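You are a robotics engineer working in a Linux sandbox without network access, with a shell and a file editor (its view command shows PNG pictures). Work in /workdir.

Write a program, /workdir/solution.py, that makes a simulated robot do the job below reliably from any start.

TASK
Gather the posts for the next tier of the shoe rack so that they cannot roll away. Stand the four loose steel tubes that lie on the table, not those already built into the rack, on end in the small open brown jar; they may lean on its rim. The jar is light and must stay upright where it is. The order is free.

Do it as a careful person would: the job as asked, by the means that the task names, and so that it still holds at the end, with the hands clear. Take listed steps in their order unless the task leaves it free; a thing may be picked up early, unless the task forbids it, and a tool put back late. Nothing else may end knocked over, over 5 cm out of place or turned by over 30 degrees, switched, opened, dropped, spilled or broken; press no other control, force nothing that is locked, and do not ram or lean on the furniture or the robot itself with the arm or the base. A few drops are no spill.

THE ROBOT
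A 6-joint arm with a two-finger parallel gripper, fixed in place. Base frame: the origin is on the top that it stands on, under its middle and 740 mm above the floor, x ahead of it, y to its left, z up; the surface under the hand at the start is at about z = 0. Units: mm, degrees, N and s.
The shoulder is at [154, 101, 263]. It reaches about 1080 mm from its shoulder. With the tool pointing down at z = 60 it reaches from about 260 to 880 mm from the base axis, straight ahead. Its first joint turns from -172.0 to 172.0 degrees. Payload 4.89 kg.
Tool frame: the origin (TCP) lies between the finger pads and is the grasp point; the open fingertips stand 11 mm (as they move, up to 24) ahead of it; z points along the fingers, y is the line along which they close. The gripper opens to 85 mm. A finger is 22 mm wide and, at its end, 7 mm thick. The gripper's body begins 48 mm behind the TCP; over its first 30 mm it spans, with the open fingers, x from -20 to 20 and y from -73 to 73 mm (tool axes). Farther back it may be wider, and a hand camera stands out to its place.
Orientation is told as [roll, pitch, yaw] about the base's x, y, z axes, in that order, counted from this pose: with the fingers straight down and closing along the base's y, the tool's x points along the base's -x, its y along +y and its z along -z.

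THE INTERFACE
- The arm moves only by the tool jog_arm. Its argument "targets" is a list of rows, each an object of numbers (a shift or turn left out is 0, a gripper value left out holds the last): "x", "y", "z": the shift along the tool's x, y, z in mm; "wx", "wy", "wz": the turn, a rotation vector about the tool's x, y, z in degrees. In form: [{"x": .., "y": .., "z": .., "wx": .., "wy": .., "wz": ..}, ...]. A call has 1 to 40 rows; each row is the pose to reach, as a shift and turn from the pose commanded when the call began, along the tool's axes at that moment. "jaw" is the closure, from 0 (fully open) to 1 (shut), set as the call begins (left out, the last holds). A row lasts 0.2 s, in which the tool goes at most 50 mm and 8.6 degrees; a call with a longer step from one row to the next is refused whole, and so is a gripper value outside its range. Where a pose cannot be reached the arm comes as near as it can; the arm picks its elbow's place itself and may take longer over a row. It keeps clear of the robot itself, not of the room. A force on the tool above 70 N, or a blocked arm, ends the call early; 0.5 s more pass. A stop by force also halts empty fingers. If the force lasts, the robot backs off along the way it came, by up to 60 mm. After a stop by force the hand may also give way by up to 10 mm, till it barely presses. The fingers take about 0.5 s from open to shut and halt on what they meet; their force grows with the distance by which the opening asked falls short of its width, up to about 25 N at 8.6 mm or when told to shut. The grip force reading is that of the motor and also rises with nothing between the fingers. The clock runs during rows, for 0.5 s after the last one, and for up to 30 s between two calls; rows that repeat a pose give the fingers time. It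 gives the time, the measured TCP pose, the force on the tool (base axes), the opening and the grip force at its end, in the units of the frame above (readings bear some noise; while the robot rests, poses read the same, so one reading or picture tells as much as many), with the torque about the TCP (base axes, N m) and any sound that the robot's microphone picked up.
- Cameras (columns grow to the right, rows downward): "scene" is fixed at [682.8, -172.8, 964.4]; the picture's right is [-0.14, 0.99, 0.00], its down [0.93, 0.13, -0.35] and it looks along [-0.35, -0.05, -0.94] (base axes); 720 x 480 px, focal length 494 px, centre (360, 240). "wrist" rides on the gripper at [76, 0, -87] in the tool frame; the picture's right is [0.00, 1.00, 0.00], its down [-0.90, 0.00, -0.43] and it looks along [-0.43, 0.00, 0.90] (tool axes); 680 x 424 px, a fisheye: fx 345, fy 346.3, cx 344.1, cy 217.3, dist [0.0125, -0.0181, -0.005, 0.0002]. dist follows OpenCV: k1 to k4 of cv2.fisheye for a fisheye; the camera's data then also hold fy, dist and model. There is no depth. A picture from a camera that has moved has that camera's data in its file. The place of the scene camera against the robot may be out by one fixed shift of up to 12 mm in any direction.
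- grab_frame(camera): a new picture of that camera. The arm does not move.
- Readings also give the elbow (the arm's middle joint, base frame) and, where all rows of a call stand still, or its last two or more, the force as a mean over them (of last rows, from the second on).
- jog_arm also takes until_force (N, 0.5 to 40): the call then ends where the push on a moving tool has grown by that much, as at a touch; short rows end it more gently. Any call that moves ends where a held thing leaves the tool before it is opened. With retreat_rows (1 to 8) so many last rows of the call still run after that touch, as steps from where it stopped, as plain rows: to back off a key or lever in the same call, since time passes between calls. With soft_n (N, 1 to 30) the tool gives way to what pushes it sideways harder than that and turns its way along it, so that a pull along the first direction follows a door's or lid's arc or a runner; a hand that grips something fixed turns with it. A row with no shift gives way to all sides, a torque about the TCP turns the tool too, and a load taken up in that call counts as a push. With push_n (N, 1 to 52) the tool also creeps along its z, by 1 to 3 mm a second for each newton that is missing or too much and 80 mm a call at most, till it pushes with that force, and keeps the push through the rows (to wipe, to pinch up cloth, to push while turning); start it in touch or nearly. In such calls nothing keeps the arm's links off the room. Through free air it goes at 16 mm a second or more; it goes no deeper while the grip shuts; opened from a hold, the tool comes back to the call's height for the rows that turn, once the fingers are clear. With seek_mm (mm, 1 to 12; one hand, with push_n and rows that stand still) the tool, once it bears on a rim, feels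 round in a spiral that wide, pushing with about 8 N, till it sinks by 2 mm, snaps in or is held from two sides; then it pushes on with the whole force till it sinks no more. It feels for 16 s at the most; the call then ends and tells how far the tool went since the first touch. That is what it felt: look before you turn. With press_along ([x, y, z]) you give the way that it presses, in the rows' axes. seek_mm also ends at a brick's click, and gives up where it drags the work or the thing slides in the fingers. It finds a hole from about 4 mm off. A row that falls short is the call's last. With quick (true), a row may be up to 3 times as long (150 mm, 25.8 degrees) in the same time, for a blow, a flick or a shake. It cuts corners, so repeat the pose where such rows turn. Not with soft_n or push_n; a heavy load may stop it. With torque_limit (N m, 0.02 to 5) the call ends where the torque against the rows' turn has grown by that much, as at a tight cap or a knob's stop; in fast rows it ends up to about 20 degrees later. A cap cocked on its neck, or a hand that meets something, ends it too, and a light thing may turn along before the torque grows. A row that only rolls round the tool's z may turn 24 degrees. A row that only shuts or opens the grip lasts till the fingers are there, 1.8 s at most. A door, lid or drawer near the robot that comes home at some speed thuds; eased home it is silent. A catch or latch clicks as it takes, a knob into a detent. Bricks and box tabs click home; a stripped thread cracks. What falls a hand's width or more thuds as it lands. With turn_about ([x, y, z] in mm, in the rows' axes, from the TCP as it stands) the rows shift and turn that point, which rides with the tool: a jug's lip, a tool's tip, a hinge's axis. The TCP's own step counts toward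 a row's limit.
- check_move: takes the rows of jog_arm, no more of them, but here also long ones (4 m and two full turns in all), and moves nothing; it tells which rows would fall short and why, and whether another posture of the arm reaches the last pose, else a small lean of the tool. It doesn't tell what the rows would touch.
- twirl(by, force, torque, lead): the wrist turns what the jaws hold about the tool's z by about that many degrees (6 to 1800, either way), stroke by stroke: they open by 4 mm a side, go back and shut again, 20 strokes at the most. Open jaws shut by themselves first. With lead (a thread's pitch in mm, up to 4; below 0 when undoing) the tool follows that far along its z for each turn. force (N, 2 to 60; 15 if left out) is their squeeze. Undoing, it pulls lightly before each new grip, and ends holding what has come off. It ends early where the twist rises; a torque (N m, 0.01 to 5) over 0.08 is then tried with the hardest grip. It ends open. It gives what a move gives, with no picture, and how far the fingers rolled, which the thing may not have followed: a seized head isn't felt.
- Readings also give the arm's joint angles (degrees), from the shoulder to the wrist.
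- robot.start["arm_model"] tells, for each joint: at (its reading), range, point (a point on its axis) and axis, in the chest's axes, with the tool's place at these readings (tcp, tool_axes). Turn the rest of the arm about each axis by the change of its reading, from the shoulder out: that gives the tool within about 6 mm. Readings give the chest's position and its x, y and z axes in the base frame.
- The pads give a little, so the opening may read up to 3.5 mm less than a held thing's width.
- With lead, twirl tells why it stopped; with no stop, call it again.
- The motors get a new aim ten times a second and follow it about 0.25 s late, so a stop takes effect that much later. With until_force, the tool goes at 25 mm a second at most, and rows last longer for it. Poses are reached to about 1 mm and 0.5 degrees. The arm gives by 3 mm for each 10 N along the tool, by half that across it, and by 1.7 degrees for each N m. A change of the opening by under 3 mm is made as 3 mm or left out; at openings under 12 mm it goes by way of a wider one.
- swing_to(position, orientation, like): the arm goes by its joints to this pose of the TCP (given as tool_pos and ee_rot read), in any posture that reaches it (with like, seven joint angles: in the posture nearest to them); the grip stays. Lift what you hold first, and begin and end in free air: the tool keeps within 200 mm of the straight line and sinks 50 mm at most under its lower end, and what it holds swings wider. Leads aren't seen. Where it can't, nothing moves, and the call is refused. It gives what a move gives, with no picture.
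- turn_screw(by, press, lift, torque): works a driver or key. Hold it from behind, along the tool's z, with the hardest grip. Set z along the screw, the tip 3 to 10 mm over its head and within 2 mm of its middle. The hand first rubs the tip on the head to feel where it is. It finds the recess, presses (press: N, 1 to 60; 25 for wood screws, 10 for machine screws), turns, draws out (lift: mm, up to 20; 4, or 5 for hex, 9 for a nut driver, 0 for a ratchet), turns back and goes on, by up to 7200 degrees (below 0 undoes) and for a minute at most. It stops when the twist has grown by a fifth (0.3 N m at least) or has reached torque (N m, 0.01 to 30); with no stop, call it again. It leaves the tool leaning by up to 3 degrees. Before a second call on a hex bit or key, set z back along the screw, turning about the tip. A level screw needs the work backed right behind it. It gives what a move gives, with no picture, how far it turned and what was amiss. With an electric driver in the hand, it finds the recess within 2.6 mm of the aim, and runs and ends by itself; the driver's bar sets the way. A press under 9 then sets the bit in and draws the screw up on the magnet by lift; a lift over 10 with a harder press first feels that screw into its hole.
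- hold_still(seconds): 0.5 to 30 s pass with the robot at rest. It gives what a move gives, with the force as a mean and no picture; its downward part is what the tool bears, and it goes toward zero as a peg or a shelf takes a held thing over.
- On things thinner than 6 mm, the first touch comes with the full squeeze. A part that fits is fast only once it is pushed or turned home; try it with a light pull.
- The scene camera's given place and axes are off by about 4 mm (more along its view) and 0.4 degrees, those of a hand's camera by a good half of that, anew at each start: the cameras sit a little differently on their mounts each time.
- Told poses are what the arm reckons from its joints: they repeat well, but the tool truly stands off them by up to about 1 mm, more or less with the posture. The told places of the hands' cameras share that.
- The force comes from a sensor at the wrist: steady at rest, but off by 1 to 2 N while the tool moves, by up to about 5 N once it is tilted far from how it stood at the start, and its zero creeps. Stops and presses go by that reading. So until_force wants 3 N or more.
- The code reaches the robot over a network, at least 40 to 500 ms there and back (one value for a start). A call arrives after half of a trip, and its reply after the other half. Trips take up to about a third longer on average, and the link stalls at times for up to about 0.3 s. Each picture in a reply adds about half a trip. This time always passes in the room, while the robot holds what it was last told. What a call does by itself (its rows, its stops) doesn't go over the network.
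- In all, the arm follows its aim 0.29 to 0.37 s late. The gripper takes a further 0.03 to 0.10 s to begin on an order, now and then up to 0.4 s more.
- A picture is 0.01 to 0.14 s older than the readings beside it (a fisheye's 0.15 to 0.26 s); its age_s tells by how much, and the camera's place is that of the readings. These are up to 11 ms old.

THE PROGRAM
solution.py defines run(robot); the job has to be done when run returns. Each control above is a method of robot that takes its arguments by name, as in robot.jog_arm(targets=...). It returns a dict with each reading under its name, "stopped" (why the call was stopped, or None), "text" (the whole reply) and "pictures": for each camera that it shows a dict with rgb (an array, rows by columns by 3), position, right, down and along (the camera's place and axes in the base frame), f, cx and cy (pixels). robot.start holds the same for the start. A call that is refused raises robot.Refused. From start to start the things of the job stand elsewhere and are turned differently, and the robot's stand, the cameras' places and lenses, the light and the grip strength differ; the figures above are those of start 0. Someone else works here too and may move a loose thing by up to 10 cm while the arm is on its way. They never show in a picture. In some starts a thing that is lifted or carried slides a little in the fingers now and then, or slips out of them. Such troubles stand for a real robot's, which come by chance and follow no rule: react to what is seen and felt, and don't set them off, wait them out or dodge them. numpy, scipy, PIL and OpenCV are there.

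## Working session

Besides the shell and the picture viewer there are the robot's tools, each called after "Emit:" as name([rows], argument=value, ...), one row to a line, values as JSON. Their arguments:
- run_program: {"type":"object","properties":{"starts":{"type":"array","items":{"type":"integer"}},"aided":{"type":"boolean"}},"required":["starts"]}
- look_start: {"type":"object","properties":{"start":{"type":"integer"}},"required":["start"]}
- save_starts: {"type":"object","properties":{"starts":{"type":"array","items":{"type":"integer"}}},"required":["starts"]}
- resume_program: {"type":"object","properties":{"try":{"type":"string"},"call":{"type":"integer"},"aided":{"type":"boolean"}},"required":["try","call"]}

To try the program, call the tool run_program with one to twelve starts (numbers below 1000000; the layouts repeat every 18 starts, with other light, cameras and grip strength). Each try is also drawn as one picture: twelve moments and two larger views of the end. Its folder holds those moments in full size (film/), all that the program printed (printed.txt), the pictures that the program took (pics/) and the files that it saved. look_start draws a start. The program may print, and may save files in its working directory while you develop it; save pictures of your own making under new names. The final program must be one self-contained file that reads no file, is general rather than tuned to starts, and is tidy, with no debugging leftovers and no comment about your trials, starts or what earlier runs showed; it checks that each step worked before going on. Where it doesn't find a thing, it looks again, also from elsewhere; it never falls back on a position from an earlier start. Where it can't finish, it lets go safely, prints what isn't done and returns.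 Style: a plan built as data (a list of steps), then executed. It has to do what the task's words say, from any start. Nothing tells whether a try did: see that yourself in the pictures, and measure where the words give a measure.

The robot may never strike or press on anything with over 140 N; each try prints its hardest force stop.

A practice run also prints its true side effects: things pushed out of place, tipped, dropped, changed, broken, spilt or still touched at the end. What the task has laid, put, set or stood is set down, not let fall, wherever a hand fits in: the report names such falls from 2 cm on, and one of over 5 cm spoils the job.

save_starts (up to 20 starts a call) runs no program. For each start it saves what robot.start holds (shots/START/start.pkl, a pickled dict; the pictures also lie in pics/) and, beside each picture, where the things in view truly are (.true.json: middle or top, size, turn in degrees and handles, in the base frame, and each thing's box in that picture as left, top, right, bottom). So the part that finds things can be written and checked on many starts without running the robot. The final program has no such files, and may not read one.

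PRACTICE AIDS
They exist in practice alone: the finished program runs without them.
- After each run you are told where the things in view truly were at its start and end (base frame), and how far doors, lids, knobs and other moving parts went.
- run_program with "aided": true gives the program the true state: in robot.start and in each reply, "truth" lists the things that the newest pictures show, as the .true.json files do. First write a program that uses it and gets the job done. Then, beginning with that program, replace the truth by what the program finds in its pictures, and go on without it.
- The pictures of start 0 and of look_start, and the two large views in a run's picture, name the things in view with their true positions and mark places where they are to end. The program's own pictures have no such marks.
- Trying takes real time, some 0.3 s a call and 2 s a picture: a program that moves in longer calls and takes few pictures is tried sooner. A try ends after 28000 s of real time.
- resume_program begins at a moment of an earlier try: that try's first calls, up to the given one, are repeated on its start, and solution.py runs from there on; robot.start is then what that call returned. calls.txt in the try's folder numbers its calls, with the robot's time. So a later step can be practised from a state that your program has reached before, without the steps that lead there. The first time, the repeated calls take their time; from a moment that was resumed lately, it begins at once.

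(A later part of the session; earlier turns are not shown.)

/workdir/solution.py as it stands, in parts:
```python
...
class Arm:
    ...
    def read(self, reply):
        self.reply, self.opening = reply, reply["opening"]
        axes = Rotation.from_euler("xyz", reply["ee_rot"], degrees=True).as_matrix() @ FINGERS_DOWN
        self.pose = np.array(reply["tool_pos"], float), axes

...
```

Emit:
run_program(starts=[200,1201,2302,3403,4504,5605,6706,7807,8908,10009])

```text
start 200: the program ran to its end; ended at 439 s after 188 calls; force stops 0; side effects: none; picture: runs/020_start200/film.png
truly, at the start (base frame, mm): loose steel tube middle [537.0, -15.0, 5.0], turned -45.0 degrees; brown jar middle [262.0, -164.0, 40.0], turned 148.0 degrees; loose steel tube middle [579.0, -57.0, 5.0], turned -45.0 degrees; loose steel tube middle [622.0, -100.0, 5.0], turned -45.0 degrees; loose steel tube middle [551.0, -298.0, 5.0], turned -45.0 degrees; rack shelf middle [360.0, 326.0, 110.0], turned -119.0 degrees; inner tier steel tube middle [187.0, 190.0, 211.0], turned -119.0 degrees; panel sleeve middle [184.0, 192.0, 211.0], turned -119.0 degrees; inner tier steel tube middle [382.0, 545.0, 211.0], turned -119.0 degrees; panel sleeve middle [379.0, 547.0, 211.0], turned -119.0 degrees; inner tier side panel middle [184.0, 192.0, 110.0], its own corners [[135.0, 219.0, 18.0], [233.0, 165.0, 18.0], [233.0, 165.0, 202.0], [135.0, 219.0, 202.0]], 5% lying open; rack shelf middle [210.0, 409.0, 110.0], turned -119.0 degrees; inner tier side panel middle [379.0, 547.0, 110.0], its own corners [[428.0, 520.0, 18.0], [330.0, 574.0, 18.0], [330.0, 574.0, 202.0], [428.0, 520.0, 202.0]], 5% lying open; flat side panel middle [470.0, 62.0, 1.0], its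 own corners [[353.0, 32.0, 1.0], [427.0, -52.0, 1.0], [588.0, 91.0, 0.0], [514.0, 175.0, 0.0]], 100% lying open; rack shelf middle [648.0, 284.0, 23.0], turned -45.0 degrees; flat side panel middle [421.0, 24.0, 0.0], its own corners [[305.0, -10.0, 0.0], [383.0, -91.0, 0.0], [538.0, 58.0, 0.0], [460.0, 139.0, 0.0]], 100% lying open
truly, at the end (base frame, mm): loose steel tube middle [247.0, -163.0, 82.0], turned -94.0 degrees; brown jar middle [262.0, -164.0, 40.0], turned 148.0 degrees; loose steel tube middle [251.0, -173.0, 81.0], turned -108.0 degrees; loose steel tube middle [260.0, -167.0, 81.0], turned -106.0 degrees; loose steel tube middle [252.0, -154.0, 83.0], turned -71.0 degrees; rack shelf middle [360.0, 326.0, 110.0], turned -119.0 degrees; inner tier steel tube middle [187.0, 190.0, 211.0], turned -119.0 degrees; panel sleeve middle [184.0, 192.0, 211.0], turned -119.0 degrees; inner tier steel tube middle [382.0, 545.0, 211.0], turned -119.0 degrees; panel sleeve middle [379.0, 547.0, 211.0], turned -119.0 degrees; inner tier side panel middle [184.0, 192.0, 110.0], its own corners [[135.0, 219.0, 18.0], [233.0, 165.0, 18.0], [233.0, 165.0, 202.0], [135.0, 219.0, 202.0]], 5% lying open; rack shelf middle [210.0, 409.0, 110.0], turned -119.0 degrees; inner tier side panel middle [379.0, 547.0, 110.0], its own corners [[428.0, 520.0, 18.0], [330.0, 574.0, 18.0], [330.0, 574.0, 202.0], [428.0, 520.0, 202.0]], 5% lying open; flat side panel middle [470.0, 62.0, 1.0], its own corners [[353.0, 32.0, 1.0], [427.0, -52.0, 1.0], [588.0, 91.0, 0.0], [514.0, 175.0, 0.0]], 100% lying open; rack shelf middle [648.0, 284.0, 23.0], turned -45.0 degrees; flat side panel middle [421.0, 24.0, 0.0], its own corners [[305.0, -10.0, 0.0], [383.0, -91.0, 0.0], [538.0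, 58.0, 0.0], [460.0, 139.0, 0.0]], 100% lying open
truly, parts that move: carton lid turns from 0 (shut) to 170 (open) degrees: -0 at the start, -0 to -0 on the way, -0 at the end; drill chuck turns from 0 (shut) to 360 (open) degrees: -0 at the start, -0 to -0 on the way, -0 at the end
6p st0 549,-296 533,-14 577,-57 619,-100
c93 g45/118 >46/118 gap14.0 z3.0 j2 [11]
c4 g35/116 >36/116 gap4.3 z3.3 j2 [11, 9]
c0 g45/118 >45/117 gap4.3 z2.7 j2 [12, 9, 14]
c12 g45/131 >49/130 gap3.2 z3.9 j2 [13, 15, 9, 15]
Done: 4 tubes stand in the jar.

start 1201: the program ran to its end; ended at 494 s after 197 calls; force stops 0; side effects: none; picture: runs/020_start1201/film.png
truly, at the start (base frame, mm): loose steel tube middle [537.0, -15.0, 5.0], turned -45.0 degrees; brown jar middle [390.0, -178.0, 40.0], turned 117.0 degrees; loose steel tube middle [579.0, -57.0, 5.0], turned -45.0 degrees; loose steel tube middle [622.0, -99.0, 5.0], turned -45.0 degrees; loose steel tube middle [551.0, -297.0, 5.0], turned -45.0 degrees; flat side panel middle [470.0, 62.0, 1.0], its own corners [[353.0, 32.0, 1.0], [427.0, -51.0, 1.0], [588.0, 91.0, 0.0], [514.0, 175.0, 0.0]], 100% lying open; flat side panel middle [421.0, 24.0, 0.0], its own corners [[305.0, -10.0, 0.0], [383.0, -91.0, 0.0], [538.0, 59.0, 0.0], [460.0, 139.0, 0.0]], 100% lying open; rack shelf middle [360.0, 326.0, 110.0], turned -119.0 degrees; rack shelf middle [647.0, 284.0, 23.0], turned -45.0 degrees; phone middle [684.0, -193.0, 50.0], turned -84.0 degrees; inner tier side panel middle [184.0, 192.0, 110.0], its own corners [[135.0, 219.0, 18.0], [233.0, 165.0, 18.0], [233.0, 165.0, 202.0], [135.0, 219.0, 202.0]], 5% lying open
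truly, at the end (base frame, mm): loose steel tube middle [384.0, -192.0, 82.0], turned 101.0 degrees; brown jar middle [390.0, -179.0, 40.0], turned 116.0 degrees; loose steel tube middle [377.0, -174.0, 82.0], turned -55.0 degrees; loose steel tube middle [391.0, -184.0, 82.0], turned 114.0 degrees; loose steel tube middle [377.0, -185.0, 83.0], turned -72.0 degrees; flat side panel middle [470.0, 62.0, 1.0], its own corners [[353.0, 32.0, 1.0], [427.0, -51.0, 1.0], [588.0, 91.0, 0.0], [514.0, 175.0, 0.0]], 100% lying open; flat side panel middle [421.0, 24.0, 0.0], its own corners [[305.0, -10.0, 0.0], [383.0, -91.0, 0.0], [538.0, 59.0, 0.0], [460.0, 139.0, 0.0]], 100% lying open; rack shelf middle [360.0, 326.0, 110.0], turned -119.0 degrees; rack shelf middle [647.0, 284.0, 23.0], turned -45.0 degrees; phone middle [684.0, -193.0, 50.0], turned -84.0 degrees; inner tier side panel middle [184.0, 192.0, 110.0], its own corners [[135.0, 219.0, 18.0], [233.0, 165.0, 18.0], [233.0, 165.0, 202.0], [135.0, 219.0, 202.0]], 5% lying open
truly, parts that move: carton lid turns from 0 (shut) to 170 (open) degrees: -0 at the start, -0 to -0 on the way, -0 at the end; drill chuck turns from 0 (shut) to 360 (open) degrees: -0 at the start, -0 to -0 on the way, -0 at the end
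8p st0 536,-14 552,-296 578,-55 621,-98
c5 g35/116 >36/116 gap14.0 z3.1 j2 [8]
c78 g35/116 >38/116 gap6.4 z2.8 j1 [8, 11]
c2 g35/116 >35/116 gap5.8 z3.1 j1 [9, 15, 11]
c6 g45/131 >46/132 gap3.0 z3.7 j1 [15, 12, 12, 9]
Done: 4 tubes stand in the jar.

start 2302: the program ran to its end; ended at 475 s after 196 calls; force stops 0; side effects: none; picture: runs/020_start2302/film.png
truly, at the start (base frame, mm): loose steel tube middle [501.0, 21.0, 5.0], turned -45.0 degrees; brown jar middle [297.0, -363.0, 40.0], turned 5.0 degrees; loose steel tube middle [544.0, -22.0, 5.0], turned -45.0 degrees; loose steel tube middle [586.0, -64.0, 5.0], turned -45.0 degrees; loose steel tube middle [516.0, -262.0, 5.0], turned -45.0 degrees; flask cup middle [759.0, -394.0, 232.0], turned -25.0 degrees; vacuum flask middle [759.0, -394.0, 118.0], turned -25.0 degrees; mate cup middle [690.0, -324.0, 49.0], turned -45.0 degrees; phone middle [648.0, -157.0, 50.0], turned -84.0 degrees
truly, at the end (base frame, mm): loose steel tube middle [293.0, -364.0, 82.0], turned -86.0 degrees; brown jar middle [297.0, -363.0, 40.0], turned 5.0 degrees; loose steel tube middle [287.0, -374.0, 83.0], turned -111.0 degrees; loose steel tube middle [286.0, -355.0, 82.0], turned -81.0 degrees; loose steel tube middle [282.0, -365.0, 82.0], turned -90.0 degrees; flask cup middle [759.0, -394.0, 232.0], turned -25.0 degrees; vacuum flask middle [759.0, -394.0, 118.0], turned -25.0 degrees; mate cup middle [690.0, -324.0, 49.0], turned -45.0 degrees; phone middle [648.0, -157.0, 50.0], turned -84.0 degrees
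truly, parts that move: carton lid turns from 0 (shut) to 170 (open) degrees: -0 at the start, -0 to -0 on the way, -0 at the end; drill chuck turns from 0 (shut) to 360 (open) degrees: -0 at the start, -0 to -0 on the way, -0 at the end; clutch ring turns from -80 (shut) to 80 (open) degrees: -0 at the start, -0 to -0 on the way, -0 at the end; gear switch slides from 0 (shut) to 10 (open) mm: 0 at the start, 0 to 0 on the way, 0 at the end
9p st0 543,-22 585,-65 501,19 514,-262
c4 g35/116 >35/116 gap14.0 z3.0 j1 [11]
c3 g45/131 >45/130 gap5.0 z3.8 j2 [10, 11]
c0 g45/118 >45/117 gap5.6 z3.7 j2 [11, 11, 9]
c52 g45/131 >45/130 gap4.1 z3.5 j2 [9, 11, 12, 13]
Done: 4 tubes stand in the jar.

start 3403: the program ran to its end; ended at 490 s after 194 calls; force stops 0; side effects: none; picture: runs/020_start3403/film.png
truly, at the start (base frame, mm): loose steel tube middle [390.0, 319.0, 5.0], turned 0.0 degrees; brown jar middle [420.0, 46.0, 40.0], turned 70.0 degrees; loose steel tube middle [450.0, 319.0, 5.0], turned 0.0 degrees; loose steel tube middle [510.0, 319.0, 5.0], turned 0.0 degrees; loose steel tube middle [600.0, 129.0, 5.0], turned 0.0 degrees; flat side panel middle [281.0, 265.0, 0.0], its own corners [[223.0, 158.0, 0.0], [335.0, 157.0, 0.0], [339.0, 371.0, 0.0], [227.0, 373.0, 0.0]], 100% lying open; flat side panel middle [289.0, 326.0, 1.0], its own corners [[227.0, 222.0, 1.0], [338.0, 215.0, 1.0], [351.0, 430.0, 0.0], [240.0, 437.0, 0.0]], 100% lying open; phone middle [620.0, 297.0, 50.0], turned -40.0 degrees; inner tier side panel middle [-6.0, 216.0, 110.0], its own corners [[-60.0, 200.0, 18.0], [48.0, 232.0, 18.0], [48.0, 232.0, 202.0], [-60.0, 200.0, 202.0]], 5% lying open; carton lid middle [688.0, 383.0, 55.0], turned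 to -0.0 degrees (shut 0.0, open 170.0)
truly, at the end (base frame, mm): loose steel tube middle [426.0, 33.0, 82.0], turned -40.0 degrees; brown jar middle [420.0, 45.0, 40.0], turned 70.0 degrees; loose steel tube middle [407.0, 39.0, 82.0], turned -7.0 degrees; loose steel tube middle [418.0, 44.0, 82.0], turned 148.0 degrees; loose steel tube middle [415.0, 32.0, 83.0], turned -18.0 degrees; flat side panel middle [281.0, 265.0, 0.0], its own corners [[223.0, 158.0, 0.0], [335.0, 157.0, 0.0], [339.0, 371.0, 0.0], [227.0, 373.0, 0.0]], 100% lying open; flat side panel middle [289.0, 326.0, 1.0], its own corners [[227.0, 222.0, 1.0], [338.0, 215.0, 1.0], [351.0, 430.0, 0.0], [240.0, 437.0, 0.0]], 100% lying open; phone middle [620.0, 297.0, 50.0], turned -40.0 degrees; inner tier side panel middle [-6.0, 216.0, 110.0], its own corners [[-60.0, 200.0, 18.0], [48.0, 232.0, 18.0], [48.0, 232.0, 202.0], [-60.0, 200.0, 202.0]], 5% lying open; carton lid middle [688.0, 383.0, 55.0], turned to -0.0 degrees (shut 0.0, open 170.0)
truly, parts that move: carton lid turns from 0 (shut) to 170 (open) degrees: -0 at the start, -0 to -0 on the way, -0 at the end; drill chuck turns from 0 (shut) to 360 (open) degrees: -0 at the start, -0 to -0 on the way, -0 at the end; clutch ring turns from -80 (shut) to 80 (open) degrees: -0 at the start, -0 to -0 on the way, -0 at the end; gear switch slides from 0 (shut) to 10 (open) mm: 0 at the start, 0 to 0 on the way, 0 at the end; drill trigger slides from 0 (shut) to 7 (open) mm: -0 at the start, -0 to -0 on the way, -0 at the end; battery catch turns from 0 (shut) to 14 (open) degrees: -0 at the start, -0 to -0 on the way, -0 at the end
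9p st0 388,319 509,318 448,318 599,129
c10 g25/110 >25/110 gap14.0 z3.9 j1 [8]
c0 g45/118 >47/117 gap6.5 z4.5 j1 [9, 11]
c88 g35/116 >35/116 gap5.2 z3.6 j1 [11, 13, 8]
c9 g45/131 >47/131 gap3.8 z4.5 j1 [14, 9, 11, 10]
Done: 4 tubes stand in the jar.

start 4504: the program ran to its end; ended at 524 s after 197 calls; force stops 0; side effects: none; picture: runs/020_start4504/film.png
truly, at the start (base frame, mm): loose steel tube middle [537.0, -15.0, 5.0], turned -45.0 degrees; brown jar middle [325.0, -408.0, 40.0], turned 80.0 degrees; loose steel tube middle [579.0, -57.0, 5.0], turned -45.0 degrees; loose steel tube middle [622.0, -99.0, 5.0], turned -45.0 degrees; loose steel tube middle [551.0, -297.0, 5.0], turned -45.0 degrees; flask cup middle [794.0, -429.0, 232.0], turned -25.0 degrees; phone middle [684.0, -193.0, 50.0], turned -84.0 degrees; mate cup middle [725.0, -360.0, 49.0], turned -45.0 degrees; carton lid middle [793.0, -180.0, 55.0], turned to -0.0 degrees (shut 0.0, open 170.0); vacuum flask middle [794.0, -429.0, 118.0], turned -25.0 degrees; green carton middle [793.0, -180.0, 27.0], turned -84.0 degrees; instruction leaflet middle [906.0, -205.0, 54.0], its own corners [[841.0, -91.0, 64.0], [864.0, -329.0, 66.0], [974.0, -318.0, 61.0], [948.0, -80.0, 39.0]], 100% lying open
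truly, at the end (base frame, mm): loose steel tube middle [320.0, -407.0, 82.0], turned 137.0 degrees; brown jar middle [325.0, -408.0, 40.0], turned 80.0 degrees; loose steel tube middle [327.0, -422.0, 82.0], turned -54.0 degrees; loose steel tube middle [317.0, -420.0, 83.0], turned -74.0 degrees; loose steel tube middle [311.0, -411.0, 82.0], turned -85.0 degrees; flask cup middle [794.0, -429.0, 232.0], turned -25.0 degrees; phone middle [684.0, -193.0, 50.0], turned -84.0 degrees; mate cup middle [725.0, -360.0, 49.0], turned -45.0 degrees; carton lid middle [793.0, -180.0, 55.0], turned to -0.0 degrees (shut 0.0, open 170.0); vacuum flask middle [794.0, -429.0, 118.0], turned -25.0 degrees; green carton middle [793.0, -180.0, 27.0], turned -84.0 degrees; instruction leaflet middle [906.0, -205.0, 54.0], its own corners [[841.0, -91.0, 64.0], [864.0, -329.0, 66.0], [974.0, -318.0, 61.0], [948.0, -80.0, 39.0]], 100% lying open
truly, parts that move: carton lid turns from 0 (shut) to 170 (open) degrees: -0 at the start, -0 to -0 on the way, -0 at the end; drill chuck turns from 0 (shut) to 360 (open) degrees: -0 at the start, -0 to -0 on the way, -0 at the end; clutch ring turns from -80 (shut) to 80 (open) degrees: -0 at the start, -0 to -0 on the way, -0 at the end; gear switch slides from 0 (shut) to 10 (open) mm: 0 at the start, 0 to 0 on the way, 0 at the end; battery catch turns from 0 (shut) to 14 (open) degrees: -0 at the start, -0 to -0 on the way, -0 at the end; drill trigger slides from 0 (shut) to 7 (open) mm: -0 at the start, -0 to -0 on the way, -0 at the end
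9p st0 621,-99 550,-296 535,-15 577,-57
c4 g35/116 >36/116 gap14.0 z2.6 j1 [11]
c0 g45/118 >45/117 gap6.4 z2.6 j2 [12, 10]
c0 g45/118 >45/118 gap3.8 z2.7 j2 [13, 14, 12]
c89 g45/131 >45/132 gap2.7 z3.6 j2 [13, 11, 13, 13]
Done: 4 tubes stand in the jar.

start 5605: the program ran to its end; ended at 465 s after 203 calls; force stops 0; side effects: none; picture: runs/020_start5605/film.png
truly, at the start (base frame, mm): loose steel tube middle [537.0, -15.0, 5.0], turned -45.0 degrees; brown jar middle [386.0, -397.0, 40.0], turned 54.0 degrees; loose steel tube middle [579.0, -57.0, 5.0], turned -45.0 degrees; loose steel tube middle [622.0, -99.0, 5.0], turned -45.0 degrees; loose steel tube middle [551.0, -297.0, 5.0], turned -45.0 degrees; flat side panel middle [421.0, 24.0, 0.0], its own corners [[305.0, -10.0, 0.0], [383.0, -91.0, 0.0], [538.0, 59.0, 0.0], [460.0, 139.0, 0.0]], 100% lying open; flat side panel middle [470.0, 62.0, 1.0], its own corners [[353.0, 32.0, 1.0], [427.0, -51.0, 1.0], [588.0, 91.0, 0.0], [514.0, 175.0, 0.0]], 100% lying open; inner tier steel tube middle [187.0, 190.0, 211.0], turned -119.0 degrees; panel sleeve middle [184.0, 192.0, 211.0], turned -119.0 degrees; phone middle [684.0, -193.0, 50.0], turned -84.0 degrees; inner tier side panel middle [184.0, 192.0, 110.0], its own corners [[135.0, 219.0, 18.0], [233.0, 165.0, 18.0], [233.0, 165.0, 202.0], [135.0, 219.0, 202.0]], 5% lying open; rack shelf middle [360.0, 326.0, 110.0], turned -119.0 degrees
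truly, at the end (base frame, mm): loose steel tube middle [382.0, -397.0, 81.0], turned -47.0 degrees; brown jar middle [386.0, -397.0, 40.0], turned 54.0 degrees; loose steel tube middle [384.0, -410.0, 79.0], turned -72.0 degrees; loose steel tube middle [371.0, -395.0, 82.0], turned -60.0 degrees; loose steel tube middle [374.0, -404.0, 81.0], turned -77.0 degrees; flat side panel middle [421.0, 24.0, 0.0], its own corners [[305.0, -10.0, 0.0], [383.0, -91.0, 0.0], [538.0, 59.0, 0.0], [460.0, 139.0, 0.0]], 100% lying open; flat side panel middle [470.0, 62.0, 1.0], its own corners [[353.0, 32.0, 1.0], [427.0, -51.0, 1.0], [588.0, 91.0, 0.0], [514.0, 175.0, 0.0]], 100% lying open; inner tier steel tube middle [187.0, 190.0, 211.0], turned -119.0 degrees; panel sleeve middle [184.0, 192.0, 211.0], turned -119.0 degrees; phone middle [684.0, -193.0, 50.0], turned -84.0 degrees; rack shelf middle [360.0, 326.0, 110.0], turned -119.0 degrees; inner tier side panel middle [184.0, 192.0, 110.0], its own corners [[135.0, 219.0, 18.0], [233.0, 165.0, 18.0], [233.0, 165.0, 202.0], [135.0, 219.0, 202.0]], 5% lying open
truly, parts that move: carton lid turns from 0 (shut) to 170 (open) degrees: -0 at the start, -0 to -0 on the way, -0 at the end; drill chuck turns from 0 (shut) to 360 (open) degrees: -0 at the start, -0 to -0 on the way, -0 at the end; clutch ring turns from -80 (shut) to 80 (open) degrees: -0 at the start, -0 to -0 on the way, -0 at the end; gear switch slides from 0 (shut) to 10 (open) mm: 0 at the start, 0 to 0 on the way, 0 at the end
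10p st0 537,-16 580,-59 622,-101 551,-299
c4 g35/116 >36/115 gap14.0 z2.9 j1 [10]
c3 g45/131 >46/130 gap4.9 z2.3 j2 [9, 10]
c0 g45/118 >49/117 gap5.2 z2.8 j2 [10, 10, 23]
c84 g45/131 >45/130 gap1.3 z3.8 j2 [10, 17, 18, 22]
Done: 4 tubes stand in the jar.

start 6706: the program ran to its end; ended at 451 s after 199 calls; force stops 0; side effects: none; picture: runs/020_start6706/film.png
truly, at the start (base frame, mm): loose steel tube middle [537.0, -15.0, 5.0], turned -45.0 degrees; brown jar middle [282.0, -213.0, 40.0], turned 46.0 degrees; loose steel tube middle [579.0, -57.0, 5.0], turned -45.0 degrees; loose steel tube middle [622.0, -99.0, 5.0], turned -45.0 degrees; loose steel tube middle [551.0, -297.0, 5.0], turned -45.0 degrees
truly, at the end (base frame, mm): loose steel tube middle [275.0, -225.0, 82.0], turned 101.0 degrees; brown jar middle [282.0, -213.0, 40.0], turned 46.0 degrees; loose steel tube middle [269.0, -207.0, 82.0], turned 121.0 degrees; loose steel tube middle [278.0, -215.0, 82.0], turned -77.0 degrees; loose steel tube middle [268.0, -217.0, 82.0], turned -82.0 degrees
truly, parts that move: carton lid turns from 0 (shut) to 170 (open) degrees: -0 at the start, -0 to -0 on the way, -0 at the end; drill chuck turns from 0 (shut) to 360 (open) degrees: -0 at the start, -0 to -0 on the way, -0 at the end; clutch ring turns from -80 (shut) to 80 (open) degrees: -0 at the start, -0 to -0 on the way, -0 at the end; gear switch slides from 0 (shut) to 10 (open) mm: 0 at the start, 0 to 0 on the way, 0 at the end; drill trigger slides from 0 (shut) to 7 (open) mm: -0 at the start, -0 to -0 on the way, -0 at the end; battery catch turns from 0 (shut) to 14 (open) degrees: -0 at the start, -0 to -0 on the way, -0 at the end
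11p st0 621,-97 579,-54 536,-12 551,-294
c5 g35/116 >35/116 gap14.0 z3.1 j2 [10]
c74 g45/131 >45/134 gap4.8 z2.3 j1 [10, 12]
c2 g35/116 >35/118 gap5.4 z3.3 j1 [11, 10, 13]
c5 g35/116 >35/116 gap3.9 z3.8 j1 [11, 13, 12, 13]
Done: 4 tubes stand in the jar.

start 7807: the program ran to its end; ended at 506 s after 193 calls; force stops 0; side effects: none; picture: runs/020_start7807/film.png
truly, at the start (base frame, mm): loose steel tube middle [537.0, -15.0, 5.0], turned -45.0 degrees; brown jar middle [390.0, -178.0, 40.0], turned 117.0 degrees; loose steel tube middle [579.0, -57.0, 5.0], turned -45.0 degrees; loose steel tube middle [622.0, -99.0, 5.0], turned -45.0 degrees; loose steel tube middle [551.0, -297.0, 5.0], turned -45.0 degrees; phone middle [684.0, -193.0, 50.0], turned -84.0 degrees; carton lid middle [793.0, -180.0, 55.0], turned to -0.0 degrees (shut 0.0, open 170.0); flask cup middle [794.0, -429.0, 232.0], turned -25.0 degrees; green carton middle [793.0, -180.0, 27.0], turned -84.0 degrees; flat side panel middle [470.0, 62.0, 1.0], its own corners [[353.0, 32.0, 1.0], [427.0, -51.0, 1.0], [588.0, 91.0, 0.0], [514.0, 175.0, 0.0]], 100% lying open; mate cup middle [725.0, -360.0, 49.0], turned -45.0 degrees; flat side panel middle [421.0, 24.0, 0.0], its own corners [[305.0, -10.0, 0.0], [383.0, -91.0, 0.0], [538.0, 59.0, 0.0], [460.0, 139.0, 0.0]], 100% lying open; instruction leaflet middle [906.0, -205.0, 54.0], its own corners [[841.0, -91.0, 64.0], [864.0, -329.0, 66.0], [974.0, -318.0, 61.0], [948.0, -80.0, 39.0]], 100% lying open
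truly, at the end (base frame, mm): loose steel tube middle [386.0, -191.0, 83.0], turned 98.0 degrees; brown jar middle [391.0, -178.0, 40.0], turned 117.0 degrees; loose steel tube middle [377.0, -175.0, 83.0], turned -39.0 degrees; loose steel tube middle [396.0, -191.0, 82.0], turned -65.0 degrees; loose steel tube middle [378.0, -185.0, 83.0], turned -58.0 degrees; phone middle [684.0, -193.0, 50.0], turned -84.0 degrees; carton lid middle [793.0, -180.0, 55.0], turned to -0.0 degrees (shut 0.0, open 170.0); flask cup middle [794.0, -429.0, 232.0], turned -25.0 degrees; green carton middle [793.0, -180.0, 27.0], turned -84.0 degrees; flat side panel middle [470.0, 62.0, 1.0], its own corners [[353.0, 32.0, 1.0], [427.0, -51.0, 1.0], [588.0, 91.0, 0.0], [514.0, 175.0, 0.0]], 100% lying open; mate cup middle [725.0, -360.0, 49.0], turned -45.0 degrees; flat side panel middle [421.0, 24.0, 0.0], its own corners [[305.0, -10.0, 0.0], [383.0, -91.0, 0.0], [538.0, 59.0, 0.0], [460.0, 139.0, 0.0]], 100% lying open; instruction leaflet middle [906.0, -205.0, 54.0], its own corners [[841.0, -91.0, 64.0], [864.0, -329.0, 66.0], [974.0, -318.0, 61.0], [948.0, -80.0, 39.0]], 100% lying open
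truly, parts that move: carton lid turns from 0 (shut) to 170 (open) degrees: -0 at the start, -0 to -0 on the way, -0 at the end; drill chuck turns from 0 (shut) to 360 (open) degrees: -0 at the start, -0 to -0 on the way, -0 at the end; clutch ring turns from -80 (shut) to 80 (open) degrees: -0 at the start, -0 to -0 on the way, -0 at the end; gear switch slides from 0 (shut) to 10 (open) mm: 0 at the start, 0 to 0 on the way, 0 at the end; battery catch turns from 0 (shut) to 14 (open) degrees: -0 at the start, -0 to -0 on the way, -0 at the end; drill trigger slides from 0 (shut) to 7 (open) mm: -0 at the start, -0 to -0 on the way, -0 at the end
8p st0 623,-101 552,-300 536,-17 582,-59
c5 g35/116 >35/114 gap14.0 z4.0 j1 [8]
c79 g35/116 >35/116 gap6.6 z4.7 j1 [9, 8]
c2 g35/116 >36/115 gap6.1 z3.7 j1 [8, 9, 7]
c2 g35/116 >35/115 gap5.2 z4.5 j1 [8, 13, 8, 9]
Done: 4 tubes stand in the jar.

start 8908: the program ran to its end; ended at 492 s after 194 calls; force stops 0; side effects: none; picture: runs/020_start8908/film.png
truly, at the start (base frame, mm): loose steel tube middle [501.0, 21.0, 5.0], turned -45.0 degrees; brown jar middle [297.0, -363.0, 40.0], turned 5.0 degrees; loose steel tube middle [544.0, -22.0, 5.0], turned -45.0 degrees; loose steel tube middle [586.0, -64.0, 5.0], turned -45.0 degrees; loose steel tube middle [515.0, -262.0, 5.0], turned -45.0 degrees
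truly, at the end (base frame, mm): loose steel tube middle [290.0, -354.0, 83.0], turned 105.0 degrees; brown jar middle [295.0, -363.0, 40.0], turned 9.0 degrees; loose steel tube middle [290.0, -376.0, 83.0], turned -88.0 degrees; loose steel tube middle [281.0, -358.0, 83.0], turned -54.0 degrees; loose steel tube middle [282.0, -368.0, 83.0], turned -88.0 degrees
truly, parts that move: carton lid turns from 0 (shut) to 170 (open) degrees: -0 at the start, -0 to -0 on the way, -0 at the end; drill chuck turns from 0 (shut) to 360 (open) degrees: -0 at the start, -0 to -0 on the way, -0 at the end
8p st0 514,-260 499,20 541,-20 583,-63
c4 g35/116 >36/116 gap14.0 z3.8 j1 [9]
c4 g45/131 >46/131 gap6.1 z4.6 j1 [11, 9]
c0 g45/118 >45/118 gap5.4 z3.9 j1 [10, 8, 11]
c91 g35/116 >35/116 gap4.7 z4.2 j2 [10, 10, 8, 10]
Done: 4 tubes stand in the jar.

start 10009: the program ran to its end; ended at 431 s after 195 calls; force stops 0; side effects: none; picture: runs/020_start10009/film.png
truly, at the start (base frame, mm): loose steel tube middle [390.0, 319.0, 5.0], turned 0.0 degrees; brown jar middle [420.0, 46.0, 40.0], turned 70.0 degrees; loose steel tube middle [450.0, 319.0, 5.0], turned 0.0 degrees; loose steel tube middle [510.0, 319.0, 5.0], turned 0.0 degrees; loose steel tube middle [600.0, 129.0, 5.0], turned 0.0 degrees; flat side panel middle [289.0, 326.0, 1.0], its own corners [[227.0, 222.0, 1.0], [338.0, 215.0, 1.0], [351.0, 430.0, 0.0], [240.0, 437.0, 0.0]], 100% lying open; flat side panel middle [281.0, 265.0, 0.0], its own corners [[223.0, 158.0, 0.0], [335.0, 157.0, 0.0], [339.0, 371.0, 0.0], [227.0, 373.0, 0.0]], 100% lying open; phone middle [620.0, 297.0, 50.0], turned -40.0 degrees; carton lid middle [688.0, 383.0, 55.0], turned to -0.0 degrees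 (shut 0.0, open 170.0); rack shelf middle [24.0, 436.0, 110.0], turned -74.0 degrees; rack shelf middle [257.0, 609.0, 23.0], turned 0.0 degrees; green carton middle [688.0, 383.0, 27.0], turned -39.0 degrees
truly, at the end (base frame, mm): loose steel tube middle [408.0, 39.0, 83.0], turned -10.0 degrees; brown jar middle [420.0, 46.0, 40.0], turned 70.0 degrees; loose steel tube middle [425.0, 33.0, 82.0], turned -45.0 degrees; loose steel tube middle [406.0, 50.0, 82.0], turned 141.0 degrees; loose steel tube middle [415.0, 33.0, 81.0], turned -45.0 degrees; flat side panel middle [289.0, 326.0, 1.0], its own corners [[227.0, 222.0, 1.0], [338.0, 215.0, 1.0], [351.0, 430.0, 0.0], [240.0, 437.0, 0.0]], 100% lying open; flat side panel middle [281.0, 265.0, 0.0], its own corners [[223.0, 158.0, 0.0], [335.0, 157.0, 0.0], [339.0, 371.0, 0.0], [227.0, 373.0, 0.0]], 100% lying open; phone middle [620.0, 297.0, 50.0], turned -40.0 degrees; carton lid middle [688.0, 383.0, 55.0], turned to -0.0 degrees (shut 0.0, open 170.0); rack shelf middle [24.0, 436.0, 110.0], turned -74.0 degrees; rack shelf middle [257.0, 609.0, 23.0], turned 0.0 degrees; green carton middle [688.0, 383.0, 27.0], turned -39.0 degrees
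truly, parts that move: carton lid turns from 0 (shut) to 170 (open) degrees: -0 at the start, -0 to -0 on the way, -0 at the end; drill chuck turns from 0 (shut) to 360 (open) degrees: -0 at the start, -0 to -0 on the way, -0 at the end; clutch ring turns from -80 (shut) to 80 (open) degrees: -0 at the start, -0 to -0 on the way, -0 at the end
8p st0 507,319 447,319 387,318 597,130
c4 g35/116 >35/115 gap14.0 z3.1 j2 [11]
c97 g45/118 >45/117 gap5.0 z3.2 j2 [12, 11]
c0 g45/118 >48/116 gap3.2 z3.3 j2 [10, 13, 15]
c9 g45/131 >49/131 gap2.0 z2.0 j2 [11, 10, 13, 16]
Done: 4 tubes stand in the jar.
```

```bash
cd /workdir/dev; cat build.sh; ./build.sh; wc -l ../solution.py; grep -n -i -E "pickle|open\(|truth|imwrite|\.save|debug|start [0-9]|trial|TODO" ../solution.py; python3 -m pyflakes ../solution.py 2>&1 | head; python3 -c "import ast;ast.parse(open('/workdir/solution.py').read());print('ok')"
```

```text
#!/bin/bash
cd /workdir/dev; cat p1.py p2.py p2b.py p3.py > lib.py; cat lib.py "$@" > ../solution.py; python -c "import ast;ast.parse(open('/workdir/solution.py').read())"; python -m pyflakes lib.py 2>/dev/null
1148 ../solution.py
python3.13: No module named pyflakes
ok
```

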